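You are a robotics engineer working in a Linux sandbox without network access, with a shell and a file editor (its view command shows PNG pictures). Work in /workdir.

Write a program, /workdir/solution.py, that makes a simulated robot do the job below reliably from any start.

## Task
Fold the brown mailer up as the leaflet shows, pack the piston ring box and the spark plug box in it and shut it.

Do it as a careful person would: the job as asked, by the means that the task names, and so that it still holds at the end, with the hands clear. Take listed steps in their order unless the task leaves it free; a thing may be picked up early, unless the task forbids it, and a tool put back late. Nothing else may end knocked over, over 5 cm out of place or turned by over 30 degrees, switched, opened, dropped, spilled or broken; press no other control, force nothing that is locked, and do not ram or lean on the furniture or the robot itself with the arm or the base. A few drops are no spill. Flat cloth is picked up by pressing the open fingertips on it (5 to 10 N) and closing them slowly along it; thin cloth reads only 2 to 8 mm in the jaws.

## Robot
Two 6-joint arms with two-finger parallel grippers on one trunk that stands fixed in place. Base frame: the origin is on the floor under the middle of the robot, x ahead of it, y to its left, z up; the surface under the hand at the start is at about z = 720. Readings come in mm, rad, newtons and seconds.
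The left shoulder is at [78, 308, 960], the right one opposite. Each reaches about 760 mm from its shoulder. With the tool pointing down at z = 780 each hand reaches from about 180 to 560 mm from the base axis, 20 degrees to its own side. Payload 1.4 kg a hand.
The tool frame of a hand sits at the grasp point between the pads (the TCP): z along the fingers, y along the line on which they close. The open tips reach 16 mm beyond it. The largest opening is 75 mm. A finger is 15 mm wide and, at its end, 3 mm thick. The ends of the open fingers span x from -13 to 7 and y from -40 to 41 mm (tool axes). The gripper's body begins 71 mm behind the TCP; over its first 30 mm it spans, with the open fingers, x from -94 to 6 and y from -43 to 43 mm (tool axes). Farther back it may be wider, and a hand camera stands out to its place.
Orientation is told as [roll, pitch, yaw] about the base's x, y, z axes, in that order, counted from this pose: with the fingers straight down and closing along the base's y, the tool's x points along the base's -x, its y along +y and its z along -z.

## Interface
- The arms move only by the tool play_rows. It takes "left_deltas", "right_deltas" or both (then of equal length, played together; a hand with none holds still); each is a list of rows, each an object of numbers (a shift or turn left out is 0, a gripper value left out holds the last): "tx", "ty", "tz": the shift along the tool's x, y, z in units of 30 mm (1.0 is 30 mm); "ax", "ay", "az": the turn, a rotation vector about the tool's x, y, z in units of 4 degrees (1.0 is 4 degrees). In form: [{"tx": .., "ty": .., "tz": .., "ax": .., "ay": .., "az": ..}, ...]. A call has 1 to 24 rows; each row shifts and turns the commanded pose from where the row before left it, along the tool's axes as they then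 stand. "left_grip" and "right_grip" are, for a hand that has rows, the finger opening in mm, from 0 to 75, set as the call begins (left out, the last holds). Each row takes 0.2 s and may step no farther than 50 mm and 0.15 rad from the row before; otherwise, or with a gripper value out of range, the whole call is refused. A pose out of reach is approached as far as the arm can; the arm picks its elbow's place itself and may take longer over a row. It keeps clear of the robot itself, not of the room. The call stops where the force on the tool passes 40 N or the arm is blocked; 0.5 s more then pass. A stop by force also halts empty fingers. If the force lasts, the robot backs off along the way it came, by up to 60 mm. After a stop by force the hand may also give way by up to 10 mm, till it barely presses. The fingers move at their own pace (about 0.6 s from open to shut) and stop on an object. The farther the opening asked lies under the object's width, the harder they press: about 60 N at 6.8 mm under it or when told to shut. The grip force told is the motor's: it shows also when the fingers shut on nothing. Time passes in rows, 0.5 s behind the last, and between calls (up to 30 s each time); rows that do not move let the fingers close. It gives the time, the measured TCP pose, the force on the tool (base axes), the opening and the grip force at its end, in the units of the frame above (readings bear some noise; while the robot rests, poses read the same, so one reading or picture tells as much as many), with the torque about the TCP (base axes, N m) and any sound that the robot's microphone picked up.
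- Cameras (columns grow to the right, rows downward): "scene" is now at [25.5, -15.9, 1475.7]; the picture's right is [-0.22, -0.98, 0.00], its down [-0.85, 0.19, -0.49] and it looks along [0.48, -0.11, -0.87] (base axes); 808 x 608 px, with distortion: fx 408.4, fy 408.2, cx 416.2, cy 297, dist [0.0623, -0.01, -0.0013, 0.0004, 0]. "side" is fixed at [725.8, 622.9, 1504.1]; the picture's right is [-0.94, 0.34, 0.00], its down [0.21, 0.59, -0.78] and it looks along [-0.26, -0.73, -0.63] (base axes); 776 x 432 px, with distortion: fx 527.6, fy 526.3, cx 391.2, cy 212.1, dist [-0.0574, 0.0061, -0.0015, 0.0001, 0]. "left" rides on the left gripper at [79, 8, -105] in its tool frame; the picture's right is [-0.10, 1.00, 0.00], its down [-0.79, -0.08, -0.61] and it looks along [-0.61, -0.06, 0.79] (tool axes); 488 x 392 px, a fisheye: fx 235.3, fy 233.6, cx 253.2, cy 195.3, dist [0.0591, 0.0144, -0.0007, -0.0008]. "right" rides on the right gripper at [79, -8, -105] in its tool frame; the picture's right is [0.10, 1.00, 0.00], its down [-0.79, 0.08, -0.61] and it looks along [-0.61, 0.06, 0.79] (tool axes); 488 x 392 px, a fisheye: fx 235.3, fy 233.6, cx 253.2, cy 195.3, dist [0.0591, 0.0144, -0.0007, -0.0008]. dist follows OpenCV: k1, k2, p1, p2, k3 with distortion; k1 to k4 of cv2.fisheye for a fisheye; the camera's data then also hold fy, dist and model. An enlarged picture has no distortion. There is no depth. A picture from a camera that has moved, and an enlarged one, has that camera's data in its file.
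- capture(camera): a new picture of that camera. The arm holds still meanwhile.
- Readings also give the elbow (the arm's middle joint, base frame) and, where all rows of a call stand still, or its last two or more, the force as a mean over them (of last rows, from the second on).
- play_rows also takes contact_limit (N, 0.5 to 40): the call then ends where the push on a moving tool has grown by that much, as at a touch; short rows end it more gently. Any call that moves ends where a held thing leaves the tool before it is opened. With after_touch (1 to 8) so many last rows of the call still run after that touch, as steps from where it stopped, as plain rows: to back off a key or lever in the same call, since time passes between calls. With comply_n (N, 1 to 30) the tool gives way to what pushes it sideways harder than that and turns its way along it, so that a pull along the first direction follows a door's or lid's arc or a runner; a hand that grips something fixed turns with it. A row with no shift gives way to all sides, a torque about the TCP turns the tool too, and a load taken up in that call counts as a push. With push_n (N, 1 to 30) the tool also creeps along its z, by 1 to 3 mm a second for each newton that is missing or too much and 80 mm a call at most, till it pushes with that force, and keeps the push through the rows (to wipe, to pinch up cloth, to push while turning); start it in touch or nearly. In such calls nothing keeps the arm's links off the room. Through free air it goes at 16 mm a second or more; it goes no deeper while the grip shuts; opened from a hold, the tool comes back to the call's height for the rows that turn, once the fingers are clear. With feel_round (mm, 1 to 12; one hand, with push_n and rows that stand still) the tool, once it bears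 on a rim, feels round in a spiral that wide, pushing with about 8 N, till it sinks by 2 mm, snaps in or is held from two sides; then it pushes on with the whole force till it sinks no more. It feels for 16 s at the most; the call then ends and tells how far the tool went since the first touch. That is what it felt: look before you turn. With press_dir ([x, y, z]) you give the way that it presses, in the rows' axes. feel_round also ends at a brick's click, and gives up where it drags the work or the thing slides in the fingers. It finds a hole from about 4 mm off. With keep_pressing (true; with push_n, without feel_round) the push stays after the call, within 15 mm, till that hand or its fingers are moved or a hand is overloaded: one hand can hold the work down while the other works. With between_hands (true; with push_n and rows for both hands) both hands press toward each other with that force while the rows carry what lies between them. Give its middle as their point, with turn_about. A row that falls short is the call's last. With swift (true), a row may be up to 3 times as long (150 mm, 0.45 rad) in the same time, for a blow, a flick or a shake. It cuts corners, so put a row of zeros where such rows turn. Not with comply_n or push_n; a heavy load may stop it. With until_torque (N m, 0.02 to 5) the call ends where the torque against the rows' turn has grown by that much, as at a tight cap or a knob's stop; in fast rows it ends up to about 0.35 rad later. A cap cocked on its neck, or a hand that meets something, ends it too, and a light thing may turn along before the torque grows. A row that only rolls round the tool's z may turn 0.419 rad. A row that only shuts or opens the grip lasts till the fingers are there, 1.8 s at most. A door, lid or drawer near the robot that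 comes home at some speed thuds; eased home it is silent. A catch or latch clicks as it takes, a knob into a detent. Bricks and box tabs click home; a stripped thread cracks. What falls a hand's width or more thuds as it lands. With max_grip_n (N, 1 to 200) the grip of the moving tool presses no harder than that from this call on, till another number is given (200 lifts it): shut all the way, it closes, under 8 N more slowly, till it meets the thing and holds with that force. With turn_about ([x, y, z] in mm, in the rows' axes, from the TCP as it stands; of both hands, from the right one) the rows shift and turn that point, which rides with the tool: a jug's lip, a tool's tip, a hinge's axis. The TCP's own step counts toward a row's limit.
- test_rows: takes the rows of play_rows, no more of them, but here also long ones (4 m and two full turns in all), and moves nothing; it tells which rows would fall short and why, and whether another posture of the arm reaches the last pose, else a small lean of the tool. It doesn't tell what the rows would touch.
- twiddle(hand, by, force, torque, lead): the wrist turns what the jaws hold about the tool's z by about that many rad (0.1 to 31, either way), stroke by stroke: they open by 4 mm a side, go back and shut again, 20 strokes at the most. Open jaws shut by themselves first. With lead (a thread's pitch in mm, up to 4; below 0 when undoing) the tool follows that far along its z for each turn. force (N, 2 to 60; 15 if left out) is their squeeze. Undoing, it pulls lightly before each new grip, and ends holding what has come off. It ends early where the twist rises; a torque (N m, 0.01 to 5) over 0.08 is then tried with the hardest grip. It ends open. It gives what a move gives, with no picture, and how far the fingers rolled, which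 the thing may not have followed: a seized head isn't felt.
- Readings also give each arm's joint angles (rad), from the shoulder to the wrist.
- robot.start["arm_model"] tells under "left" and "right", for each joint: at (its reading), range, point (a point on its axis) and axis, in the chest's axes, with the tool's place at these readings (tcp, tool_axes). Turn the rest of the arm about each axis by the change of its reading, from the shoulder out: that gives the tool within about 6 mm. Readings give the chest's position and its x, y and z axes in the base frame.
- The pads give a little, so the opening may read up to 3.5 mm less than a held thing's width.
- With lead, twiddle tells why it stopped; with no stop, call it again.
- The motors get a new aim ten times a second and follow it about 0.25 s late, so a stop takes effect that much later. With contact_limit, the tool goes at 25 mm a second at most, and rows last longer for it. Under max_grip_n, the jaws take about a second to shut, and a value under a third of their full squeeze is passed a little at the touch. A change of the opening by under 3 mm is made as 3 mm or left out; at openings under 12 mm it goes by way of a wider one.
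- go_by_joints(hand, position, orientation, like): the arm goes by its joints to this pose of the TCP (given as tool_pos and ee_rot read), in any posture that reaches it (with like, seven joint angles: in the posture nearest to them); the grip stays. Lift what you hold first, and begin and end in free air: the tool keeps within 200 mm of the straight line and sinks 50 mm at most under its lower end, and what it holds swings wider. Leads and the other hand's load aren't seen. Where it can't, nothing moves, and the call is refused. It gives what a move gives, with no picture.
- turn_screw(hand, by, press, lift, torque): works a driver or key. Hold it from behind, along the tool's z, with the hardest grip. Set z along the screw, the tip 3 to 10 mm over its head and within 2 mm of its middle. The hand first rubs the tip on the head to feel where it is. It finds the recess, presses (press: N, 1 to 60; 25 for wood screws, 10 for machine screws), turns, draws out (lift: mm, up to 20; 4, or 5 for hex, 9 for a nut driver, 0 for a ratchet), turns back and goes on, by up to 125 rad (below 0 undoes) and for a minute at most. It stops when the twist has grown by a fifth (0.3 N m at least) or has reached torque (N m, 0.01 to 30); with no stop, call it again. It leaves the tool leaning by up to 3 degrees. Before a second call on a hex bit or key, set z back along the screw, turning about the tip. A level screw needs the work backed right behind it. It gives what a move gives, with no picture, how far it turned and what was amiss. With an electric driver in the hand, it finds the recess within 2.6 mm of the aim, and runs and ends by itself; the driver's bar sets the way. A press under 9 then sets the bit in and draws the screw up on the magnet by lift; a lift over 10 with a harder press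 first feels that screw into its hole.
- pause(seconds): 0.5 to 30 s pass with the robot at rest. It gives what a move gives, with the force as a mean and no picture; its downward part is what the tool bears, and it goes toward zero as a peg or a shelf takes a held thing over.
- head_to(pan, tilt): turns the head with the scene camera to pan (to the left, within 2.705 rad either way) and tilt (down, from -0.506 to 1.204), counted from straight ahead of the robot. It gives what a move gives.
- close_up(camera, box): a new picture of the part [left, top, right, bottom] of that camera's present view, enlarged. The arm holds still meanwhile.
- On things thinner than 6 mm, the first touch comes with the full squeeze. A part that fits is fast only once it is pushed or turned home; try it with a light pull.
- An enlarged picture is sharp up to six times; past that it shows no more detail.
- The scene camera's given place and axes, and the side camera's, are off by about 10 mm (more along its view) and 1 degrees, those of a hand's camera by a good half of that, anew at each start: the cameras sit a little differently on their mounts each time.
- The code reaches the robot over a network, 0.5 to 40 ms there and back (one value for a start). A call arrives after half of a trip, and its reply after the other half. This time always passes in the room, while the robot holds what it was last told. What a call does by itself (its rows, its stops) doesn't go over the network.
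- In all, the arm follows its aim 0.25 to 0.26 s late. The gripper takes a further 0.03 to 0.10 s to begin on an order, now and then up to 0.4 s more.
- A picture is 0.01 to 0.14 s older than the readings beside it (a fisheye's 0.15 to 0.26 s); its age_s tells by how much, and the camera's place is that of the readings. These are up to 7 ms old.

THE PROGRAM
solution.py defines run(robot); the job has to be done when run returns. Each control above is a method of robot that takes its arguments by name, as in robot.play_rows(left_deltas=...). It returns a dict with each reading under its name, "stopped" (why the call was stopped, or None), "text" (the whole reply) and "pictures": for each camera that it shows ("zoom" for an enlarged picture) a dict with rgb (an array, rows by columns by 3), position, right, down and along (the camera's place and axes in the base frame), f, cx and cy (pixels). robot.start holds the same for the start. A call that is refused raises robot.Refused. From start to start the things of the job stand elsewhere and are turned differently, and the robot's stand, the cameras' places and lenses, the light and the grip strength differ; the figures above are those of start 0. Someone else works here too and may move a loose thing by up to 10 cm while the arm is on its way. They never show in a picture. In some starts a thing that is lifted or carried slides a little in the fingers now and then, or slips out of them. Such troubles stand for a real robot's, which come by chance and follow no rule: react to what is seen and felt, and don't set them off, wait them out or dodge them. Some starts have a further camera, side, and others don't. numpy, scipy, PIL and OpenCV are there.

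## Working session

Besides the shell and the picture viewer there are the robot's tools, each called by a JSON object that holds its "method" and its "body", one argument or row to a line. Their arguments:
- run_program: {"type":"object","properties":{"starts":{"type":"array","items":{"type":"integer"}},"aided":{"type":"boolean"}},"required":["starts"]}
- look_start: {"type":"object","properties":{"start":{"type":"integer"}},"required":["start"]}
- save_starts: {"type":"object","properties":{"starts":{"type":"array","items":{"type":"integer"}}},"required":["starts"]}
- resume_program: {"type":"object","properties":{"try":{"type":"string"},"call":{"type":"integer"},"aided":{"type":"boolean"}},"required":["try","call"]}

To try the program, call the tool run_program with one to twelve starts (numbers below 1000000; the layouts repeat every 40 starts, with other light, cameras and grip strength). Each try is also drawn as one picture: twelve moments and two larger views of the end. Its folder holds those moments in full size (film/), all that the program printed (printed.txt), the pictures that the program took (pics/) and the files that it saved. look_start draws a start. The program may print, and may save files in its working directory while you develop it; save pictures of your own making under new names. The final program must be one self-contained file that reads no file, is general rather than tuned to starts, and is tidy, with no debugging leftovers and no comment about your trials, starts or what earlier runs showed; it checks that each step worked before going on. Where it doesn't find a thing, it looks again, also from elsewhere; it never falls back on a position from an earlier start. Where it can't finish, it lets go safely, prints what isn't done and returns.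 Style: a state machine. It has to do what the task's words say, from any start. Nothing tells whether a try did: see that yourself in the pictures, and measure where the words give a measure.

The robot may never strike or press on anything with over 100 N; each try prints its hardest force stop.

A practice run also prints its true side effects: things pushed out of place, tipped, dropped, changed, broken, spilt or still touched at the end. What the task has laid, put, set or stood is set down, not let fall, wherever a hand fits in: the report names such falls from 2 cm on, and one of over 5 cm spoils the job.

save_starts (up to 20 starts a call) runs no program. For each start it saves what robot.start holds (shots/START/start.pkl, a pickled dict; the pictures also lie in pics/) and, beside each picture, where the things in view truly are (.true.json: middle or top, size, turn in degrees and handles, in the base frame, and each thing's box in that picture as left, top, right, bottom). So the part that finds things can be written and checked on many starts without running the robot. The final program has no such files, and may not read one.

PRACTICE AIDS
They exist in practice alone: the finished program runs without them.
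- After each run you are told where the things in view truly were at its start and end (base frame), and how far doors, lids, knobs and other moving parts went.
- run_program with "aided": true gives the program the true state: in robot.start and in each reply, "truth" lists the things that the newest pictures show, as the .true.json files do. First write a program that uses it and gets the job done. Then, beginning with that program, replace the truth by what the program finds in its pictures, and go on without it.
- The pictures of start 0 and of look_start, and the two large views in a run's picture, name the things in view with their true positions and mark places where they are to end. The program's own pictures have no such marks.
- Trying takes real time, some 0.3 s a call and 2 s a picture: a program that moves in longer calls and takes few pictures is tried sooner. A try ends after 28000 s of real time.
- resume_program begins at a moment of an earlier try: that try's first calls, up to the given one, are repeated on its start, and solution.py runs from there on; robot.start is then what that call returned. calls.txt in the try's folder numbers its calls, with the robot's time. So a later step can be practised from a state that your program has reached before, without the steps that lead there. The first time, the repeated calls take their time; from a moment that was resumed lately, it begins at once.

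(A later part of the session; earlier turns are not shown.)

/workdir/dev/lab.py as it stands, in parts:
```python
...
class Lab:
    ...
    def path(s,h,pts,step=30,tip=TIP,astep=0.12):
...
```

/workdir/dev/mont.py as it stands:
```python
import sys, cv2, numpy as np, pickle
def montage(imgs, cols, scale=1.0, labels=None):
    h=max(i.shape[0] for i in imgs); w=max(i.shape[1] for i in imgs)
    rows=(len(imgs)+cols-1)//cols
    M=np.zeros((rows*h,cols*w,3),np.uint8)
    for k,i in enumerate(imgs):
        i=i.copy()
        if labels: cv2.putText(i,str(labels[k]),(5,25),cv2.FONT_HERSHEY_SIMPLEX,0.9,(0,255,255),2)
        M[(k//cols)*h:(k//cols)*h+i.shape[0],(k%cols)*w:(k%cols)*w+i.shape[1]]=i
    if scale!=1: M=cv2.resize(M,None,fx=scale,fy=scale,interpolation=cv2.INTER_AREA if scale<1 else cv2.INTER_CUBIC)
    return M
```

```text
truly, parts that move: brown mailer back wall turns from 90 (shut) to 0 (open) degrees: -0 at the start, -0 to 146.8 on the way, 91.2 at the end; brown mailer right back ear turns from 90 (shut) to 0 (open) degrees: 0 at the start, -24.6 to 148.7 on the way, 89.5 at the end; brown mailer right outer wall turns from 90 (shut) to 0 (open) degrees: -0 at the start, -0.7 to 90.4 on the way, 89.6 at the end; brown mailer lid turns from 90 (shut) to 0 (open) degrees: -0 at the start, -3.5 to 91.5 on the way, 91.5 at the end; brown mailer front wall turns from 90 (shut) to 0 (open) degrees: 0 at the start, 0 to 144 on the way, 89.2 at the end; brown mailer left back ear turns from 90 (shut) to 0 (open) degrees: 0 at the start, -25.1 to 152.4 on the way, 89.4 at the end; brown mailer left front ear turns from 90 (shut) to 0 (open) degrees: -0 at the start, -18.2 to 148 on the way, 89.4 at the end; brown mailer right wall top turns from 90 (shut)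 to 0 (open) degrees: -0 at the start, -0.2 to 99.3 on the way, 80.4 at the end
Setback in left_side: the mailer has wandered off
Setback in pack: stopped in row 5 (left hand): the held thing left the tool; the commanded pose is now the measured one
The mailer is folded, packed and shut.

start 59: the program ran to its end; ended at 1018 s after 513 calls; force stops 0; side effects: none; picture: runs/091_start59/film.png
truly, at the start (base frame, mm): brown mailer middle [387.0, -256.0, 721.0], turned -118.0 degrees; piston ring box middle [646.0, 19.0, 728.0], turned -141.0 degrees; brown mailer inside top [391.0, -258.0, 723.0], turned -118.0 degrees; spark plug box middle [574.0, -75.0, 730.0], turned 121.0 degrees; brown mailer right front ear middle [269.0, -312.0, 721.0], turned to -0.0 degrees (shut 90.0, open 0.0); brown mailer front wall middle [316.0, -219.0, 721.0], turned to 0.0 degrees (shut 90.0, open 0.0); brown mailer right outer wall middle [333.0, -358.0, 721.0], turned to -0.0 degrees (shut 90.0, open 0.0); brown mailer right wall top middle [318.0, -387.0, 721.0], turned to -0.0 degrees (shut 90.0, open 0.0); brown mailer right inner wall middle [303.0, -415.0, 721.0], turned to -0.0 degrees (shut 90.0, open 0.0); brown mailer right back ear middle [408.0, -385.0, 721.0], turned to 0.0 degrees (shut 90.0, open 0.0); brown mailer back wall middle [458.0, -293.0, 721.0], turned to -0.0 degrees (shut 90.0, open 0.0); brown mailer left front ear middle [366.0, -127.0, 721.0], turned to -0.0 degrees (shut 90.0, open 0.0); brown mailer left outer wall middle [441.0, -154.0, 721.0], turned to -0.0 degrees (shut 90.0, open 0.0); brown mailer left back ear middle [505.0, -200.0, 721.0], turned to 0.0 degrees (shut 90.0, open 0.0); brown mailer left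 wall top middle [456.0, -125.0, 721.0], turned to -0.0 degrees (shut 90.0, open 0.0); brown mailer right lid wing middle [483.0, -415.0, 721.0], turned to 0.0 degrees (shut 90.0, open 0.0)
truly, at the end (base frame, mm): brown mailer middle [441.0, -109.0, 721.0], turned -96.0 degrees; piston ring box middle [455.0, -87.0, 731.0], turned 173.0 degrees; brown mailer inside top [445.0, -109.0, 723.0], turned -96.0 degrees; spark plug box middle [443.0, -140.0, 733.0], turned 174.0 degrees; lapping stick middle [420.0, -511.0, 729.0], turned -127.0 degrees; wire brush middle [332.0, -615.0, 740.0], turned -60.0 degrees; brown mailer right wall top middle [432.0, -191.0, 781.0], turned to 81.4 degrees (shut 90.0, open 0.0); spark plug middle [177.0, -639.0, 728.0], turned -85.0 degrees; brown mailer right front ear middle [404.0, -188.0, 750.0], turned to 89.4 degrees (shut 90.0, open 0.0); brown mailer right outer wall middle [432.0, -195.0, 751.0], turned to 89.6 degrees (shut 90.0, open 0.0); brown mailer right inner wall middle [433.0, -187.0, 753.0], turned to 97.8 degrees (shut 90.0, open 0.0); brown mailer right lid wing middle [435.0, -184.0, 757.0], turned to 89.0 degrees (shut 90.0, open 0.0); brown mailer right back ear middle [460.0, -194.0, 749.0], turned to 89.4 degrees (shut 90.0, open 0.0); piston middle [488.0, -672.0, 743.0], turned -105.0 degrees; brown mailer front wall middle [390.0, -104.0, 751.0], turned to 89.2 degrees (shut 90.0, open 0.0); brown mailer tuck flap middle [393.0, -104.0, 750.0], turned to 88.1 degrees (shut 90.0, open 0.0)
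truly, parts that move: brown mailer right front ear turns from 90 (shut) to 0 (open) degrees: -0 at the start, -1.6 to 147.7 on the way, 89.4 at the end; brown mailer front wall turns from 90 (shut) to 0 (open) degrees: 0 at the start, 0 to 135.7 on the way, 89.2 at the end; brown mailer right outer wall turns from 90 (shut) to 0 (open) degrees: -0 at the start, -1.7 to 90.4 on the way, 89.6 at the end; brown mailer right wall top turns from 90 (shut) to 0 (open) degrees: -0 at the start, -0.2 to 98.5 on the way, 81.4 at the end; brown mailer right inner wall turns from 90 (shut) to 0 (open) degrees: -0 at the start, -0 to 111.7 on the way, 97.8 at the end; brown mailer right back ear turns from 90 (shut) to 0 (open) degrees: 0 at the start, -21 to 150.3 on the way, 89.4 at the end; brown mailer back wall turns from 90 (shut) to 0 (open) degrees: -0 at the start, -0 to 145.3 on the way, 91.2 at the end; brown mailer left front ear turns from 90 (shut) to 0 (open) degrees: -0 at the start, -7.2 to 146.5 on the way, 89.4 at the end
The mailer is folded, packed and shut.

start 61: the program ran to its end; ended at 1074 s after 539 calls; force stops 0; side effects: none; picture: runs/091_start61/film.png
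truly, at the start (base frame, mm): brown mailer middle [473.0, -156.0, 721.0], turned -57.0 degrees; piston ring box middle [558.0, 156.0, 728.0], turned -117.0 degrees; brown mailer inside top [477.0, -154.0, 723.0], turned -57.0 degrees; spark plug box middle [436.0, 111.0, 730.0], turned 98.0 degrees; brown mailer left front ear middle [351.0, -111.0, 721.0], turned to -0.0 degrees (shut 90.0, open 0.0); brown mailer front wall middle [406.0, -199.0, 721.0], turned to 0.0 degrees (shut 90.0, open 0.0); brown mailer left outer wall middle [411.0, -59.0, 721.0], turned to -0.0 degrees (shut 90.0, open 0.0); brown mailer left wall top middle [393.0, -31.0, 721.0], turned to -0.0 degrees (shut 90.0, open 0.0); brown mailer left inner wall middle [376.0, -4.0, 721.0], turned to -0.0 degrees (shut 90.0, open 0.0); brown mailer left back ear middle [483.0, -26.0, 721.0], turned to 0.0 degrees (shut 90.0, open 0.0); brown mailer right front ear middle [464.0, -286.0, 721.0], turned to -0.0 degrees (shut 90.0, open 0.0); brown mailer back wall middle [541.0, -113.0, 721.0], turned to -0.0 degrees (shut 90.0, open 0.0); brown mailer right outer wall middle [536.0, -253.0, 721.0], turned to -0.0 degrees (shut 90.0, open 0.0); brown mailer right wall top middle [553.0, -281.0, 721.0], turned to -0.0 degrees (shut 90.0, open 0.0); brown mailer left lid wing middle [555.0, 11.0, 721.0], turned to 0.0 degrees (shut 90.0, open 0.0); brown mailer right back ear middle [596.0, -201.0, 721.0], turned to 0.0 degrees (shut 90.0, open 0.0)
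truly, at the end (base frame, mm): brown mailer middle [406.0, 25.0, 721.0], turned -85.0 degrees; piston ring box middle [411.0, 48.0, 731.0], turned -176.0 degrees; brown mailer inside top [410.0, 25.0, 723.0], turned -85.0 degrees; spark plug box middle [414.0, -5.0, 733.0], turned -176.0 degrees; brown mailer left wall top middle [399.0, 107.0, 781.0], turned to 81.5 degrees (shut 90.0, open 0.0); brown mailer left front ear middle [371.0, 105.0, 750.0], turned to 89.4 degrees (shut 90.0, open 0.0); brown mailer left outer wall middle [399.0, 111.0, 751.0], turned to 89.6 degrees (shut 90.0, open 0.0); brown mailer left inner wall middle [400.0, 104.0, 753.0], turned to 97.8 degrees (shut 90.0, open 0.0); brown mailer left lid wing middle [401.0, 99.0, 757.0], turned to 91.5 degrees (shut 90.0, open 0.0); brown mailer left back ear middle [427.0, 110.0, 749.0], turned to 89.4 degrees (shut 90.0, open 0.0); brown mailer right wall top middle [414.0, -57.0, 781.0], turned to 81.2 degrees (shut 90.0, open 0.0); brown mailer right front ear middle [385.0, -60.0, 750.0], turned to 89.4 degrees (shut 90.0, open 0.0); brown mailer right outer wall middle [414.0, -61.0, 751.0], turned to 89.6 degrees (shut 90.0, open 0.0); brown mailer right inner wall middle [413.0, -54.0, 753.0], turned to 98.0 degrees (shut 90.0, open 0.0); brown mailer right lid wing middle [414.0, -50.0, 757.0], turned to 89.0 degrees (shut 90.0, open 0.0); brown mailer right back ear middle [441.0, -55.0, 749.0], turned to 89.4 degrees (shut 90.0, open 0.0)
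truly, parts that move: brown mailer left front ear turns from 90 (shut) to 0 (open) degrees: -0 at the start, -18.3 to 150.8 on the way, 89.4 at the end; brown mailer front wall turns from 90 (shut) to 0 (open) degrees: 0 at the start, -0.2 to 144 on the way, 89.2 at the end; brown mailer left outer wall turns from 90 (shut) to 0 (open) degrees: -0 at the start, -2.6 to 90.4 on the way, 89.6 at the end; brown mailer left wall top turns from 90 (shut) to 0 (open) degrees: -0 at the start, -0.1 to 99.5 on the way, 81.5 at the end; brown mailer left inner wall turns from 90 (shut) to 0 (open) degrees: -0 at the start, -0 to 111.4 on the way, 97.8 at the end; brown mailer left back ear turns from 90 (shut) to 0 (open) degrees: 0 at the start, -22.8 to 152.3 on the way, 89.4 at the end; brown mailer right front ear turns from 90 (shut) to 0 (open) degrees: -0 at the start, -16.6 to 150.2 on the way, 89.4 at the end; brown mailer back wall turns from 90 (shut) to 0 (open) degrees: -0 at the start, -0 to 146 on the way, 91.2 at the end
Setback in tuck_flap: the mailer has wandered off
The mailer is folded, packed and shut.

start 69: the program ran to its end; ended at 1136 s after 581 calls; force stops 0; side effects: none; picture: runs/091_start69/film.png
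truly, at the start (base frame, mm): brown mailer middle [363.0, -53.0, 721.0], turned -114.0 degrees; piston ring box middle [558.0, 77.0, 728.0], turned -108.0 degrees; brown mailer inside top [367.0, -55.0, 723.0], turned -114.0 degrees; spark plug box middle [446.0, 228.0, 730.0], turned 24.0 degrees; brown mailer right outer wall middle [316.0, -159.0, 721.0], turned to -0.0 degrees (shut 90.0, open 0.0); brown mailer right front ear middle [249.0, -117.0, 721.0], turned to -0.0 degrees (shut 90.0, open 0.0); brown mailer front wall middle [290.0, -21.0, 721.0], turned to 0.0 degrees (shut 90.0, open 0.0); brown mailer right wall top middle [303.0, -189.0, 721.0], turned to -0.0 degrees (shut 90.0, open 0.0); brown mailer right back ear middle [393.0, -181.0, 721.0], turned to 0.0 degrees (shut 90.0, open 0.0); brown mailer back wall middle [436.0, -86.0, 721.0], turned to -0.0 degrees (shut 90.0, open 0.0); brown mailer right inner wall middle [290.0, -218.0, 721.0], turned to -0.0 degrees (shut 90.0, open 0.0); brown mailer left front ear middle [333.0, 74.0, 721.0], turned to -0.0 degrees (shut 90.0, open 0.0); brown mailer left outer wall middle [410.0, 52.0, 721.0], turned to -0.0 degrees (shut 90.0, open 0.0); brown mailer left back ear middle [477.0, 10.0, 721.0], turned to 0.0 degrees (shut 90.0, open 0.0); brown mailer right lid wing middle [469.0, -205.0, 721.0], turned to 0.0 degrees (shut 90.0, open 0.0); brown mailer lid middle [508.0, -118.0, 721.0], turned to -0.0 degrees (shut 90.0, open 0.0)
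truly, at the end (base frame, mm): brown mailer middle [396.0, 32.0, 721.0], turned -92.0 degrees; piston ring box middle [408.0, 54.0, 731.0], turned 177.0 degrees; brown mailer inside top [400.0, 32.0, 723.0], turned -92.0 degrees; spark plug box middle [401.0, 0.0, 733.0], turned -4.0 degrees; wire brush middle [262.0, -474.0, 740.0], turned -60.0 degrees; lapping stick middle [350.0, -370.0, 729.0], turned -127.0 degrees; piston middle [417.0, -530.0, 743.0], turned -105.0 degrees; spark plug middle [107.0, -498.0, 728.0], turned -85.0 degrees; steel rinsing cup middle [361.0, -658.0, 758.0], turned -135.0 degrees; head nut middle [193.0, -653.0, 729.0], turned -135.0 degrees; copper washer middle [223.0, -682.0, 725.0], turned -135.0 degrees; head nut middle [175.0, -676.0, 729.0], turned -118.0 degrees; brown mailer left wall top middle [399.0, 115.0, 781.0], turned to 81.2 degrees (shut 90.0, open 0.0); copper washer middle [206.0, -706.0, 725.0], turned -135.0 degrees; brown mailer left front ear middle [370.0, 115.0, 750.0], turned to 89.4 degrees (shut 90.0, open 0.0); steel nut dish middle [177.0, -700.0, 732.0], turned -130.0 degrees
truly, parts that move: brown mailer right outer wall turns from 90 (shut) to 0 (open) degrees: -0 at the start, -0 to 90.4 on the way, 89.5 at the end; brown mailer right front ear turns from 90 (shut) to 0 (open) degrees: -0 at the start, -2.4 to 151.2 on the way, 89.4 at the end; brown mailer front wall turns from 90 (shut) to 0 (open) degrees: 0 at the start, 0 to 136.5 on the way, 89.2 at the end; brown mailer right wall top turns from 90 (shut) to 0 (open) degrees: -0 at the start, -0.2 to 98.8 on the way, 93.8 at the end; brown mailer right back ear turns from 90 (shut) to 0 (open) degrees: 0 at the start, -24.5 to 151.5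 on the way, 89.4 at the end; brown mailer back wall turns from 90 (shut) to 0 (open) degrees: -0 at the start, -0 to 146.7 on the way, 91.2 at the end; brown mailer right inner wall turns from 90 (shut) to 0 (open) degrees: -0 at the start, -0 to 112.3 on the way, 85.5 at the end; brown mailer left front ear turns from 90 (shut) to 0 (open) degrees: -0 at the start, -4 to 146.8 on the way, 89.4 at the end
Setback in park: the spark plug box is not where it was
Setback in tuck_flap: the tuck flap springs back
The mailer is folded, packed and shut.
```

```bash
cd /workdir; md5sum solution.py; ls runs/091_start82 runs/091_start82/film; ls runs/091_start82/pics | tail -8; cat dev/see.py
```

```text
19958e1836bef90f24e4e7a4ab8e8aab  solution.py
runs/091_start82:
calls.txt
film
film.png
pics
printed.txt
solution.py

runs/091_start82/film:
00_0s.png
01_41s.png
02_75s.png
03_120s.png
04_174s.png
05_244s.png
06_340s.png
07_476s.png
08_666s.png
09_781s.png
10_925s.png
11_1046s.png
569_zoom.json
569_zoom.png
571_left.json
571_left.png
594_zoom.json
594_zoom.png
595_left.json
595_left.png
import sys,glob,os; sys.path.insert(0,'/workdir/dev')
from mont import *
run=sorted(glob.glob('/workdir/runs/*'))[-1] if sys.argv[1]=='last' else glob.glob(f'/workdir/runs/{sys.argv[1]}*')[0]
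pat=sys.argv[2] if len(sys.argv)>2 else ''
F=[f for f in sorted(glob.glob(run+'/v*.jpg')) if any(p in os.path.basename(f) for p in pat.split(','))]
if len(sys.argv)>4: F=eval('F['+sys.argv[4]+']')
cols=int(sys.argv[3]) if len(sys.argv)>3 else 3
imgs=[cv2.imread(f) for f in F]
imgs=[cv2.resize(i,(640,int(640*i.shape[0]/i.shape[1])),interpolation=cv2.INTER_AREA) for i in imgs]
imgs=[(255*(i/255.)**0.7).astype(np.uint8) for i in imgs]
M=montage(imgs,cols,1,[os.path.basename(f)[1:-4] for f in F])
k=min(1,1600/M.shape[1],1300/M.shape[0])
cv2.imwrite('/workdir/view/a.png',cv2.resize(M,None,fx=k,fy=k,interpolation=cv2.INTER_AREA)); print(run,len(F))
```

```bash
cd /workdir; cat > dev/ends.py <<'E'
"""ends.py RUN: last head zoom and last hand picture of each try"""
import sys,glob,os,cv2,numpy as np
rows=[]
for d in sorted(glob.glob(f'/workdir/runs/{sys.argv[1]}_start*'),key=lambda d:int(d.split('start')[1])):
    P=sorted(glob.glob(d+'/pics/*.png'),key=lambda f:int(os.path.basename(f).split('_')[0]))
    z=[f for f in P if 'zoom' in f][-1]; h=[f for f in P if 'left' in f or 'right' in f][-1]
    a=cv2.imread(z); H,W=a.shape[:2]; a=a[int(H*.25):int(H*.9),int(W*.2):int(W*.8)]
    a=cv2.resize(a,(270,220),interpolation=cv2.INTER_AREA); b=cv2.resize(cv2.imread(h),(270,220),interpolation=cv2.INTER_AREA)
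    t=(255*(np.hstack([a,b])/255.)**.7).astype(np.uint8); cv2.putText(t,d.split('start')[1],(5,20),0,.7,(0,255,255),2); rows.append(t)
while len(rows)%3: rows.append(np.zeros_like(rows[0]))
cv2.imwrite('/workdir/view/a.png',np.vstack([np.hstack(rows[i:i+3]) for i in range(0,len(rows),3)]))
E
python3 dev/ends.py 091
```

```text
(no output)
```

View /workdir/view/a.png

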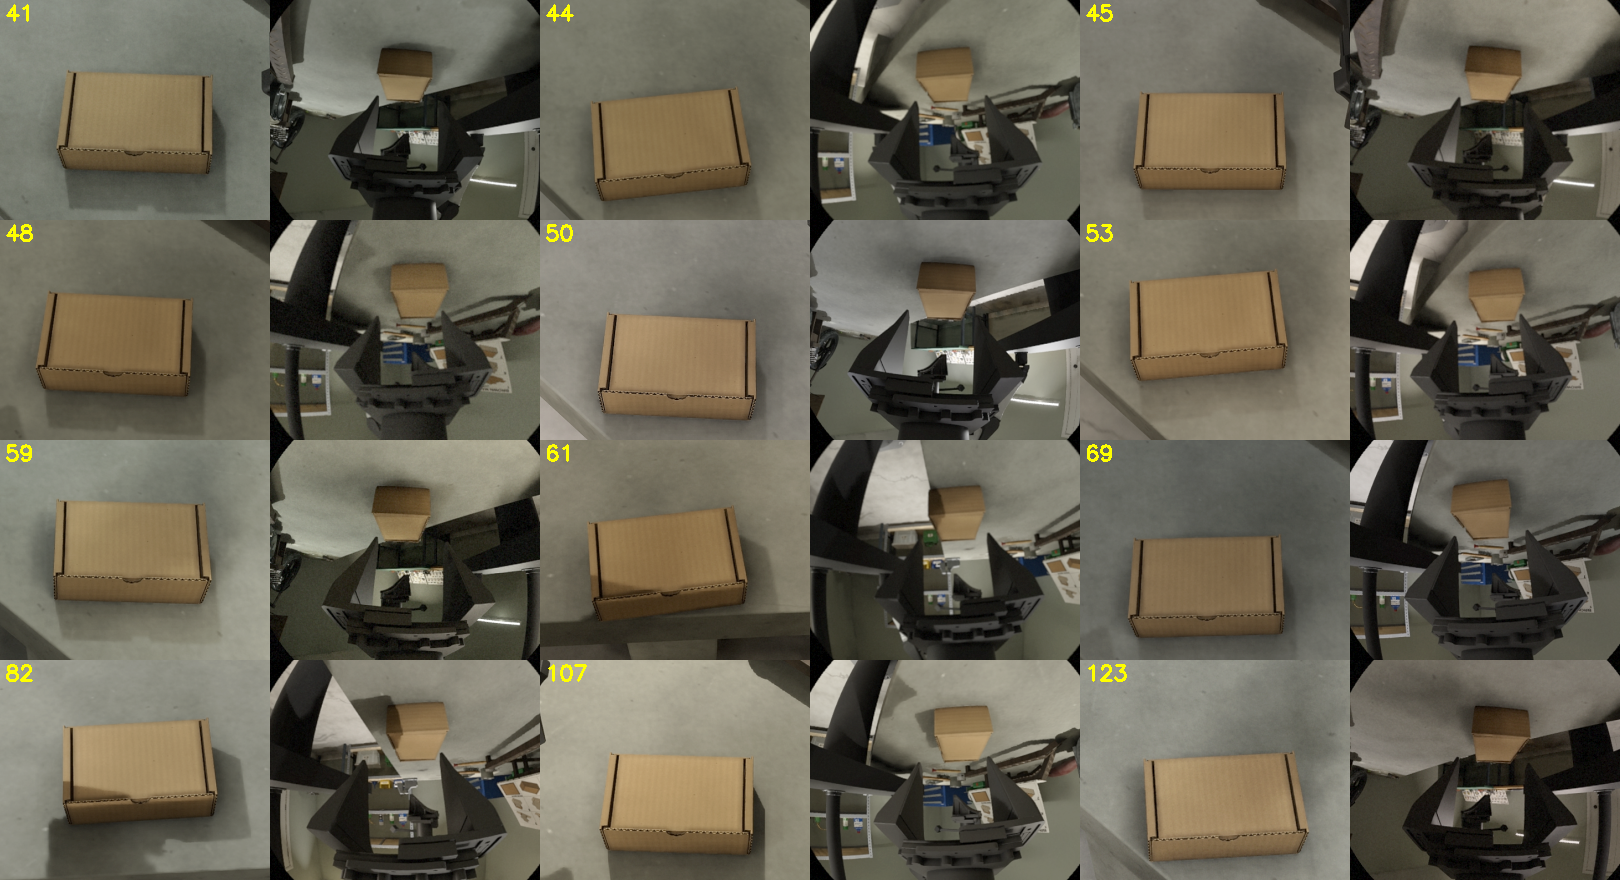

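{"method": "run_program", "body": {
  "starts": [30,31,32,33,34,35,36,37,38,39]
}}

```text
start 30: the program ran to its end; ended at 1044 s after 551 calls; force stops 0; side effects: none; picture: runs/092_start30/film.png
truly, at the start (base frame, mm): brown mailer middle [380.0, -41.0, 721.0], turned -121.0 degrees; piston ring box middle [589.0, 92.0, 728.0], turned 103.0 degrees; brown mailer inside top [384.0, -43.0, 723.0], turned -121.0 degrees; spark plug box middle [512.0, 199.0, 730.0], turned 15.0 degrees; brown mailer right outer wall middle [321.0, -140.0, 721.0], turned to -0.0 degrees (shut 90.0, open 0.0); brown mailer right front ear middle [259.0, -90.0, 721.0], turned to -0.0 degrees (shut 90.0, open 0.0); brown mailer right wall top middle [304.0, -168.0, 721.0], turned to -0.0 degrees (shut 90.0, open 0.0); brown mailer right inner wall middle [287.0, -196.0, 721.0], turned to -0.0 degrees (shut 90.0, open 0.0); brown mailer right back ear middle [393.0, -171.0, 721.0], turned to 0.0 degrees (shut 90.0, open 0.0); brown mailer front wall middle [312.0, 0.0, 721.0], turned to 0.0 degrees (shut 90.0, open 0.0); brown mailer back wall middle [449.0, -83.0, 721.0], turned to -0.0 degrees (shut 90.0, open 0.0); brown mailer right lid wing middle [466.0, -206.0, 721.0], turned to 0.0 degrees (shut 90.0, open 0.0); brown mailer lid middle [516.0, -123.0, 721.0], turned to -0.0 degrees (shut 90.0, open 0.0); brown mailer left front ear middle [367.0, 89.0, 721.0], turned to -0.0 degrees (shut 90.0, open 0.0); brown mailer left outer wall middle [440.0, 57.0, 721.0], turned to -0.0 degrees (shut 90.0, open 0.0); brown mailer left back ear middle [502.0, 7.0, 721.0], turned to 0.0 degrees (shut 90.0, open 0.0)
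truly, at the end (base frame, mm): brown mailer middle [412.0, 2.0, 721.0], turned -92.0 degrees; piston ring box middle [420.0, 24.0, 731.0], turned 177.0 degrees; brown mailer inside top [416.0, 2.0, 723.0], turned -92.0 degrees; spark plug box middle [415.0, -28.0, 733.0], turned -3.0 degrees; lapping stick middle [385.0, -405.0, 729.0], turned -127.0 degrees; wire brush middle [297.0, -509.0, 740.0], turned -60.0 degrees; spark plug middle [142.0, -533.0, 728.0], turned -85.0 degrees; piston middle [453.0, -566.0, 743.0], turned -105.0 degrees; head nut middle [229.0, -688.0, 729.0], turned -135.0 degrees; steel rinsing cup middle [396.0, -693.0, 758.0], turned -135.0 degrees; copper washer middle [258.0, -718.0, 725.0], turned -135.0 degrees; head nut middle [211.0, -711.0, 729.0], turned -118.0 degrees; brown mailer right wall top middle [409.0, -80.0, 781.0], turned to 80.9 degrees (shut 90.0, open 0.0); copper washer middle [242.0, -741.0, 725.0], turned -135.0 degrees; steel nut dish middle [212.0, -735.0, 732.0], turned -130.0 degrees; brown mailer right front ear middle [380.0, -79.0, 750.0], turned to 89.4 degrees (shut 90.0, open 0.0)
truly, parts that move: brown mailer right outer wall turns from 90 (shut) to 0 (open) degrees: -0 at the start, -0 to 90.4 on the way, 89.6 at the end; brown mailer right front ear turns from 90 (shut) to 0 (open) degrees: -0 at the start, -6.7 to 150.8 on the way, 89.4 at the end; brown mailer right wall top turns from 90 (shut) to 0 (open) degrees: -0 at the start, -0.2 to 98.9 on the way, 80.9 at the end; brown mailer right inner wall turns from 90 (shut) to 0 (open) degrees: -0 at the start, -0 to 111.8 on the way, 98.3 at the end; brown mailer right back ear turns from 90 (shut) to 0 (open) degrees: 0 at the start, -24.6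 to 147.8 on the way, 89.4 at the end; brown mailer front wall turns from 90 (shut) to 0 (open) degrees: 0 at the start, 0 to 139.5 on the way, 89.2 at the end; brown mailer back wall turns from 90 (shut) to 0 (open) degrees: -0 at the start, -0 to 146.8 on the way, 91.2 at the end; brown mailer right lid wing turns from 90 (shut) to 0 (open) degrees: 0 at the start, -0.6 to 144.2 on the way, 89 at the end
Setback in pack: the piston ring box is not where it was
The mailer is folded, packed and shut.

start 31: the program ran to its end; ended at 1148 s after 594 calls; force stops 1, the hardest at 40 N; side effects: none; picture: runs/092_start31/film.png
truly, at the start (base frame, mm): brown mailer middle [400.0, -132.0, 721.0], turned -102.0 degrees; piston ring box middle [544.0, 79.0, 728.0], turned -128.0 degrees; brown mailer inside top [404.0, -133.0, 723.0], turned -102.0 degrees; spark plug box middle [459.0, 149.0, 730.0], turned -28.0 degrees; brown mailer front wall middle [323.0, -115.0, 721.0], turned to 0.0 degrees (shut 90.0, open 0.0); brown mailer left front ear middle [346.0, -13.0, 721.0], turned to -0.0 degrees (shut 90.0, open 0.0); brown mailer right front ear middle [301.0, -217.0, 721.0], turned to -0.0 degrees (shut 90.0, open 0.0); brown mailer left inner wall middle [439.0, 44.0, 721.0], turned to -0.0 degrees (shut 90.0, open 0.0); brown mailer left wall top middle [432.0, 13.0, 721.0], turned to -0.0 degrees (shut 90.0, open 0.0); brown mailer left outer wall middle [425.0, -20.0, 721.0], turned to -0.0 degrees (shut 90.0, open 0.0); brown mailer right outer wall middle [375.0, -245.0, 721.0], turned to -0.0 degrees (shut 90.0, open 0.0); brown mailer right wall top middle [368.0, -277.0, 721.0], turned to -0.0 degrees (shut 90.0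, open 0.0); brown mailer right inner wall middle [361.0, -308.0, 721.0], turned to -0.0 degrees (shut 90.0, open 0.0); brown mailer back wall middle [479.0, -150.0, 721.0], turned to -0.0 degrees (shut 90.0, open 0.0); brown mailer right back ear middle [454.0, -251.0, 721.0], turned to 0.0 degrees (shut 90.0, open 0.0); brown mailer left back ear middle [500.0, -47.0, 721.0], turned to 0.0 degrees (shut 90.0, open 0.0)
truly, at the end (base frame, mm): brown mailer middle [409.0, 1.0, 721.0], turned -92.0 degrees; piston ring box middle [422.0, 28.0, 731.0], turned -179.0 degrees; brown mailer inside top [413.0, 1.0, 723.0], turned -92.0 degrees; spark plug box middle [412.0, -28.0, 733.0], turned -1.0 degrees; wire brush middle [297.0, -509.0, 740.0], turned -60.0 degrees; lapping stick middle [385.0, -405.0, 729.0], turned -127.0 degrees; spark plug middle [142.0, -533.0, 728.0], turned -85.0 degrees; piston middle [453.0, -566.0, 743.0], turned -105.0 degrees; head nut middle [228.0, -688.0, 729.0], turned -135.0 degrees; steel rinsing cup middle [396.0, -693.0, 758.0], turned -135.0 degrees; head nut middle [211.0, -711.0, 729.0], turned -118.0 degrees; copper washer middle [258.0, -718.0, 725.0], turned -135.0 degrees; brown mailer left wall top middle [411.0, 84.0, 781.0], turned to 80.9 degrees (shut 90.0, open 0.0); steel nut dish middle [212.0, -735.0, 732.0], turned -130.0 degrees; copper washer middle [242.0, -741.0, 725.0], turned -135.0 degrees; brown mailer left front ear middle [382.0, 84.0, 750.0], turned to 89.4 degrees (shut 90.0, open 0.0)
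truly, parts that move: brown mailer front wall turns from 90 (shut) to 0 (open) degrees: 0 at the start, 0 to 139.7 on the way, 89.2 at the end; brown mailer left front ear turns from 90 (shut) to 0 (open) degrees: -0 at the start, -7.6 to 148.2 on the way, 89.4 at the end; brown mailer right front ear turns from 90 (shut) to 0 (open) degrees: -0 at the start, -6.7 to 151.8 on the way, 89.4 at the end; brown mailer left inner wall turns from 90 (shut) to 0 (open) degrees: -0 at the start, -0 to 110.7 on the way, 98.3 at the end; brown mailer left wall top turns from 90 (shut) to 0 (open) degrees: -0 at the start, -0.3 to 99.5 on the way, 80.9 at the end; brown mailer left outer wall turns from 90 (shut) to 0 (open) degrees: -0 at the start, -4.1 to 90.4 on the way, 89.6 at the end; brown mailer right outer wall turns from 90 (shut) to 0 (open) degrees: -0 at the start, -0.8 to 90.4 on the way, 89.6 at the end; brown mailer right wall top turns from 90 (shut) to 0 (open) degrees: -0 at the start, -0.2 to 99.3 on the way, 81 at the end
Setback in back_wall: stopped in row 8 (right hand): the force on the tool passed its limit at 40 N (the readings are from after the stop); the commanded pose is now the measured one
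Setback in pack: the piston ring box is not where it was
The mailer is folded, packed and shut.

start 32: the program ran to its end; ended at 981 s after 510 calls; force stops 0; side effects: none; picture: runs/092_start32/film.png
truly, at the start (base frame, mm): brown mailer middle [399.0, -200.0, 721.0], turned -60.0 degrees; piston ring box middle [541.0, 158.0, 728.0], turned -160.0 degrees; brown mailer inside top [403.0, -198.0, 723.0], turned -60.0 degrees; spark plug box middle [374.0, 79.0, 730.0], turned 174.0 degrees; brown mailer front wall middle [331.0, -240.0, 721.0], turned to 0.0 degrees (shut 90.0, open 0.0); brown mailer right front ear middle [385.0, -329.0, 721.0], turned to -0.0 degrees (shut 90.0, open 0.0); brown mailer left front ear middle [279.0, -149.0, 721.0], turned to -0.0 degrees (shut 90.0, open 0.0); brown mailer right outer wall middle [458.0, -299.0, 721.0], turned to -0.0 degrees (shut 90.0, open 0.0); brown mailer back wall middle [468.0, -159.0, 721.0], turned to -0.0 degrees (shut 90.0, open 0.0); brown mailer left outer wall middle [341.0, -100.0, 721.0], turned to -0.0 degrees (shut 90.0, open 0.0); brown mailer right wall top middle [475.0, -327.0, 721.0], turned to -0.0 degrees (shut 90.0, open 0.0); brown mailer right back ear middle [520.0, -250.0, 721.0], turned to 0.0 degrees (shut 90.0, open 0.0); brown mailer left wall top middle [324.0, -72.0, 721.0], turned to -0.0 degrees (shut 90.0, open 0.0); brown mailer left back ear middle [414.0, -70.0, 721.0], turned to 0.0 degrees (shut 90.0, open 0.0); brown mailer right inner wall middle [491.0, -355.0, 721.0], turned to -0.0 degrees (shut 90.0, open 0.0); brown mailer left inner wall middle [308.0, -44.0, 721.0], turned to -0.0 degrees (shut 90.0, open 0.0)
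truly, at the end (base frame, mm): brown mailer middle [447.0, -5.0, 721.0], turned -89.0 degrees; piston ring box middle [459.0, 20.0, 731.0], turned 179.0 degrees; brown mailer inside top [451.0, -5.0, 723.0], turned -89.0 degrees; brown mailer left wall top middle [445.0, 77.0, 781.0], turned to 80.8 degrees (shut 90.0, open 0.0); brown mailer left front ear middle [417.0, 77.0, 750.0], turned to 89.4 degrees (shut 90.0, open 0.0); spark plug middle [577.0, -577.0, 728.0], turned -40.0 degrees; brown mailer left outer wall middle [445.0, 81.0, 751.0], turned to 89.6 degrees (shut 90.0, open 0.0); brown mailer left inner wall middle [446.0, 74.0, 753.0], turned to 98.4 degrees (shut 90.0, open 0.0); brown mailer left lid wing middle [447.0, 68.0, 757.0], turned to 93.1 degrees (shut 90.0, open 0.0); brown mailer right wall top middle [448.0, -88.0, 781.0], turned to 80.5 degrees (shut 90.0, open 0.0); brown mailer right front ear middle [419.0, -88.0, 750.0], turned to 89.4 degrees (shut 90.0, open 0.0); brown mailer left back ear middle [473.0, 78.0, 749.0], turned to 89.4 degrees (shut 90.0, open 0.0); brown mailer right outer wall middle [448.0, -91.0, 751.0], turned to 89.6 degrees (shut 90.0, open 0.0); brown mailer right inner wall middle [448.0, -84.0, 753.0], turned to 98.7 degrees (shut 90.0, open 0.0); brown mailer right lid wing middle [449.0, -80.0, 757.0], turned to 89.0 degrees (shut 90.0, open 0.0); brown mailer right back ear middle [476.0, -88.0, 749.0], turned to 89.5 degrees (shut 90.0, open 0.0)
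truly, parts that move: brown mailer front wall turns from 90 (shut) to 0 (open) degrees: 0 at the start, 0 to 139.2 on the way, 89.2 at the end; brown mailer right front ear turns from 90 (shut) to 0 (open) degrees: -0 at the start, -6.2 to 151 on the way, 89.4 at the end; brown mailer left front ear turns from 90 (shut) to 0 (open) degrees: -0 at the start, -6.6 to 145.7 on the way, 89.4 at the end; brown mailer right outer wall turns from 90 (shut) to 0 (open) degrees: -0 at the start, -0 to 90.4 on the way, 89.6 at the end; brown mailer back wall turns from 90 (shut) to 0 (open) degrees: -0 at the start, -0 to 145.8 on the way, 91.2 at the end; brown mailer left outer wall turns from 90 (shut) to 0 (open) degrees: -0 at the start, -2.8 to 90.4 on the way, 89.6 at the end; brown mailer right wall top turns from 90 (shut) to 0 (open) degrees: -0 at the start, -0.2 to 98.7 on the way, 80.5 at the end; brown mailer right back ear turns from 90 (shut) to 0 (open) degrees: 0 at the start, -21.8 to 152.6 on the way, 89.5 at the end
The mailer is folded, packed and shut.

start 33: the program ran to its end; ended at 1028 s after 520 calls; force stops 0; side effects: none; picture: runs/092_start33/film.png
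truly, at the start (base frame, mm): brown mailer middle [287.0, -74.0, 721.0], turned -156.0 degrees; piston ring box middle [584.0, 45.0, 728.0], turned 44.0 degrees; brown mailer inside top [289.0, -78.0, 723.0], turned -156.0 degrees; spark plug box middle [444.0, 98.0, 730.0], turned 11.0 degrees; brown mailer lid middle [352.0, -219.0, 721.0], turned to -0.0 degrees (shut 90.0, open 0.0); brown mailer back wall middle [320.0, -148.0, 721.0], turned to -0.0 degrees (shut 90.0, open 0.0); brown mailer left lid wing middle [439.0, -180.0, 721.0], turned to 0.0 degrees (shut 90.0, open 0.0); brown mailer left back ear middle [415.0, -104.0, 721.0], turned to 0.0 degrees (shut 90.0, open 0.0); brown mailer tuck flap middle [382.0, -287.0, 721.0], turned to -0.0 degrees (shut 90.0, open 0.0); brown mailer right lid wing middle [264.0, -258.0, 721.0], turned to 0.0 degrees (shut 90.0, open 0.0); brown mailer right back ear middle [224.0, -189.0, 721.0], turned to 0.0 degrees (shut 90.0, open 0.0); brown mailer left outer wall middle [393.0, -27.0, 721.0], turned to -0.0 degrees (shut 90.0, open 0.0); brown mailer right outer wall middle [182.0, -121.0, 721.0], turned to -0.0 degrees (shut 90.0, open 0.0); brown mailer left wall top middle [423.0, -14.0, 721.0], turned to -0.0 degrees (shut 90.0, open 0.0); brown mailer left front ear middle [351.0, 40.0, 721.0], turned to -0.0 degrees (shut 90.0, open 0.0); brown mailer front wall middle [255.0, -2.0, 721.0], turned to 0.0 degrees (shut 90.0, open 0.0)
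truly, at the end (base frame, mm): brown mailer middle [409.0, 14.0, 721.0], turned -96.0 degrees; piston ring box middle [423.0, 37.0, 731.0], turned -8.0 degrees; brown mailer inside top [413.0, 14.0, 723.0], turned -96.0 degrees; spark plug box middle [410.0, -16.0, 733.0], turned -7.0 degrees; wire brush middle [297.0, -509.0, 740.0], turned -60.0 degrees; lapping stick middle [385.0, -405.0, 729.0], turned -127.0 degrees; spark plug middle [142.0, -533.0, 728.0], turned -85.0 degrees; piston middle [453.0, -566.0, 743.0], turned -105.0 degrees; head nut middle [228.0, -688.0, 729.0], turned -135.0 degrees; steel rinsing cup middle [396.0, -693.0, 758.0], turned -135.0 degrees; head nut middle [211.0, -711.0, 729.0], turned -118.0 degrees; copper washer middle [258.0, -718.0, 725.0], turned -135.0 degrees; steel nut dish middle [212.0, -735.0, 732.0], turned -130.0 degrees; copper washer middle [242.0, -741.0, 725.0], turned -135.0 degrees; brown mailer left wall top middle [419.0, 97.0, 781.0], turned to 82.2 degrees (shut 90.0, open 0.0); brown mailer left front ear middle [390.0, 100.0, 750.0], turned to 89.4 degrees (shut 90.0, open 0.0)
truly, parts that move: brown mailer lid turns from 90 (shut) to 0 (open) degrees: -0 at the start, -3.7 to 91.5 on the way, 91.5 at the end; brown mailer back wall turns from 90 (shut) to 0 (open) degrees: -0 at the start, -0 to 146.7 on the way, 91.2 at the end; brown mailer left lid wing turns from 90 (shut) to 0 (open) degrees: 0 at the start, 0 to 153.2 on the way, 91.4 at the end; brown mailer left back ear turns from 90 (shut) to 0 (open) degrees: 0 at the start, -25.3 to 149.5 on the way, 89.4 at the end; brown mailer tuck flap turns from 90 (shut) to 0 (open) degrees: -0 at the start, -0 to 126.6 on the way, 88.1 at the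 end; brown mailer right lid wing turns from 90 (shut) to 0 (open) degrees: 0 at the start, 0 to 149.6 on the way, 89.3 at the end; brown mailer right back ear turns from 90 (shut) to 0 (open) degrees: 0 at the start, -24.3 to 149 on the way, 89.5 at the end; brown mailer left outer wall turns from 90 (shut) to 0 (open) degrees: -0 at the start, -3.8 to 90.4 on the way, 89.6 at the end
The mailer is folded, packed and shut.

start 34: the program ran to its end; ended at 1207 s after 688 calls; force stops 2, the hardest at 40 N; side effects: none; picture: runs/092_start34/film.png
truly, at the start (base frame, mm): brown mailer middle [372.0, -104.0, 721.0], turned -173.0 degrees; piston ring box middle [620.0, 116.0, 728.0], turned 124.0 degrees; brown mailer inside top [372.0, -108.0, 723.0], turned -173.0 degrees; spark plug box middle [437.0, 75.0, 730.0], turned -142.0 degrees; brown mailer right outer wall middle [257.0, -119.0, 721.0], turned to -0.0 degrees (shut 90.0, open 0.0); brown mailer right back ear middle [278.0, -196.0, 721.0], turned to 0.0 degrees (shut 90.0, open 0.0); brown mailer right wall top middle [224.0, -123.0, 721.0], turned to -0.0 degrees (shut 90.0, open 0.0); brown mailer back wall middle [382.0, -184.0, 721.0], turned to -0.0 degrees (shut 90.0, open 0.0); brown mailer right front ear middle [258.0, -40.0, 721.0], turned to -0.0 degrees (shut 90.0, open 0.0); brown mailer front wall middle [361.0, -25.0, 721.0], turned to 0.0 degrees (shut 90.0, open 0.0); brown mailer right inner wall middle [193.0, -128.0, 721.0], turned to -0.0 degrees (shut 90.0, open 0.0); brown mailer right lid wing middle [297.0, -274.0, 721.0], turned to 0.0 degrees (shut 90.0, open 0.0); brown mailer lid middle [392.0, -261.0, 721.0], turned to -0.0 degrees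 (shut 90.0, open 0.0); brown mailer left outer wall middle [486.0, -89.0, 721.0], turned to -0.0 degrees (shut 90.0, open 0.0); brown mailer left back ear middle [485.0, -169.0, 721.0], turned to 0.0 degrees (shut 90.0, open 0.0); brown mailer left front ear middle [465.0, -13.0, 721.0], turned to -0.0 degrees (shut 90.0, open 0.0)
truly, at the end (base frame, mm): brown mailer middle [387.0, -17.0, 721.0], turned -94.0 degrees; piston ring box middle [640.0, 192.0, 728.0], turned 170.0 degrees; brown mailer inside top [391.0, -17.0, 723.0], turned -94.0 degrees; spark plug box middle [636.0, 280.0, 730.0], turned 177.0 degrees; lapping stick middle [421.0, -440.0, 729.0], turned -127.0 degrees; wire brush middle [332.0, -544.0, 740.0], turned -60.0 degrees; spark plug middle [177.0, -569.0, 728.0], turned -85.0 degrees; piston middle [488.0, -601.0, 743.0], turned -105.0 degrees; brown mailer right inner wall middle [378.0, -149.0, 769.0], turned to 2.6 degrees (shut 90.0, open 0.0); brown mailer right wall top middle [377.0, -159.0, 739.0], turned to 92.7 degrees (shut 90.0, open 0.0); brown mailer left inner wall middle [399.0, 163.0, 722.0], turned to 0.5 degrees (shut 90.0, open 0.0); brown mailer right lid wing middle [447.0, -117.0, 828.0], turned to 0.0 degrees (shut 90.0, open 0.0); head nut middle [264.0, -723.0, 729.0], turned -135.0 degrees; brown mailer right outer wall middle [379.0, -132.0, 728.0], turned to 13.4 degrees (shut 90.0, open 0.0); brown mailer left wall top middle [397.0, 131.0, 722.0], turned to 0.4 degrees (shut 90.0, open 0.0); brown mailer right front ear middle [348.0, -97.0, 753.0], turned to 89.4 degrees (shut 90.0, open 0.0)
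truly, parts that move: brown mailer right outer wall turns from 90 (shut) to 0 (open) degrees: -0 at the start, -0.1 to 90.4 on the way, 13.4 at the end; brown mailer right back ear turns from 90 (shut) to 0 (open) degrees: 0 at the start, -25.4 to 150.3 on the way, 89.4 at the end; brown mailer right wall top turns from 90 (shut) to 0 (open) degrees: -0 at the start, -0.2 to 164.9 on the way, 92.7 at the end; brown mailer back wall turns from 90 (shut) to 0 (open) degrees: -0 at the start, -0 to 147 on the way, 81.1 at the end; brown mailer right front ear turns from 90 (shut) to 0 (open) degrees: -0 at the start, -6.1 to 150.1 on the way, 89.4 at the end; brown mailer front wall turns from 90 (shut) to 0 (open) degrees: 0 at the start, 0 to 139.1 on the way, 79.6 at the end; brown mailer right inner wall turns from 90 (shut) to 0 (open) degrees: -0 at the start, -37.7 to 111.4 on the way, 2.6 at the end; brown mailer right lid wing turns from 90 (shut) to 0 (open) degrees: 0 at the start, 0 to 0 on the way, 0 at the end
Setback in right_side: stopped in row 1 (left hand): the force on the tool passed its limit at 40 N (the readings are from after the stop); the commanded pose is now the measured one
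Setback in right_side: the tab does not click
Setback in recover: stopped in row 2 (left hand): the force on the tool passed its limit at 40 N (the readings are from after the stop); the commanded pose is now the measured one
Setback in right_side: the tab does not click
Setback in right_side: the tab does not click
Setback in right_side: the tab does not click
Not done: right side, left side, pack, tuck flap, first wing, second wing, shut

start 35: the program ran to its end; ended at 1138 s after 583 calls; force stops 0; side effects: none; picture: runs/092_start35/film.png
truly, at the start (base frame, mm): brown mailer middle [309.0, -118.0, 721.0], turned -147.0 degrees; piston ring box middle [530.0, 39.0, 728.0], turned 14.0 degrees; brown mailer inside top [311.0, -121.0, 723.0], turned -147.0 degrees; spark plug box middle [534.0, 171.0, 730.0], turned 0.0 degrees; brown mailer right back ear middle [265.0, -241.0, 721.0], turned to 0.0 degrees (shut 90.0, open 0.0); brown mailer back wall middle [353.0, -185.0, 721.0], turned to -0.0 degrees (shut 90.0, open 0.0); brown mailer right outer wall middle [212.0, -181.0, 721.0], turned to -0.0 degrees (shut 90.0, open 0.0); brown mailer right wall top middle [185.0, -199.0, 721.0], turned to -0.0 degrees (shut 90.0, open 0.0); brown mailer right front ear middle [178.0, -110.0, 721.0], turned to -0.0 degrees (shut 90.0, open 0.0); brown mailer front wall middle [265.0, -51.0, 721.0], turned to 0.0 degrees (shut 90.0, open 0.0); brown mailer right lid wing middle [316.0, -303.0, 721.0], turned to 0.0 degrees (shut 90.0, open 0.0); brown mailer right inner wall middle [158.0, -217.0, 721.0], turned to -0.0 degrees (shut 90.0, open 0.0); brown mailer lid middle [396.0, -250.0, 721.0], turned to -0.0 degrees (shut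 90.0, open 0.0); brown mailer left front ear middle [353.0, 5.0, 721.0], turned to -0.0 degrees (shut 90.0, open 0.0); brown mailer left back ear middle [439.0, -126.0, 721.0], turned to 0.0 degrees (shut 90.0, open 0.0); brown mailer left outer wall middle [405.0, -54.0, 721.0], turned to -0.0 degrees (shut 90.0, open 0.0)
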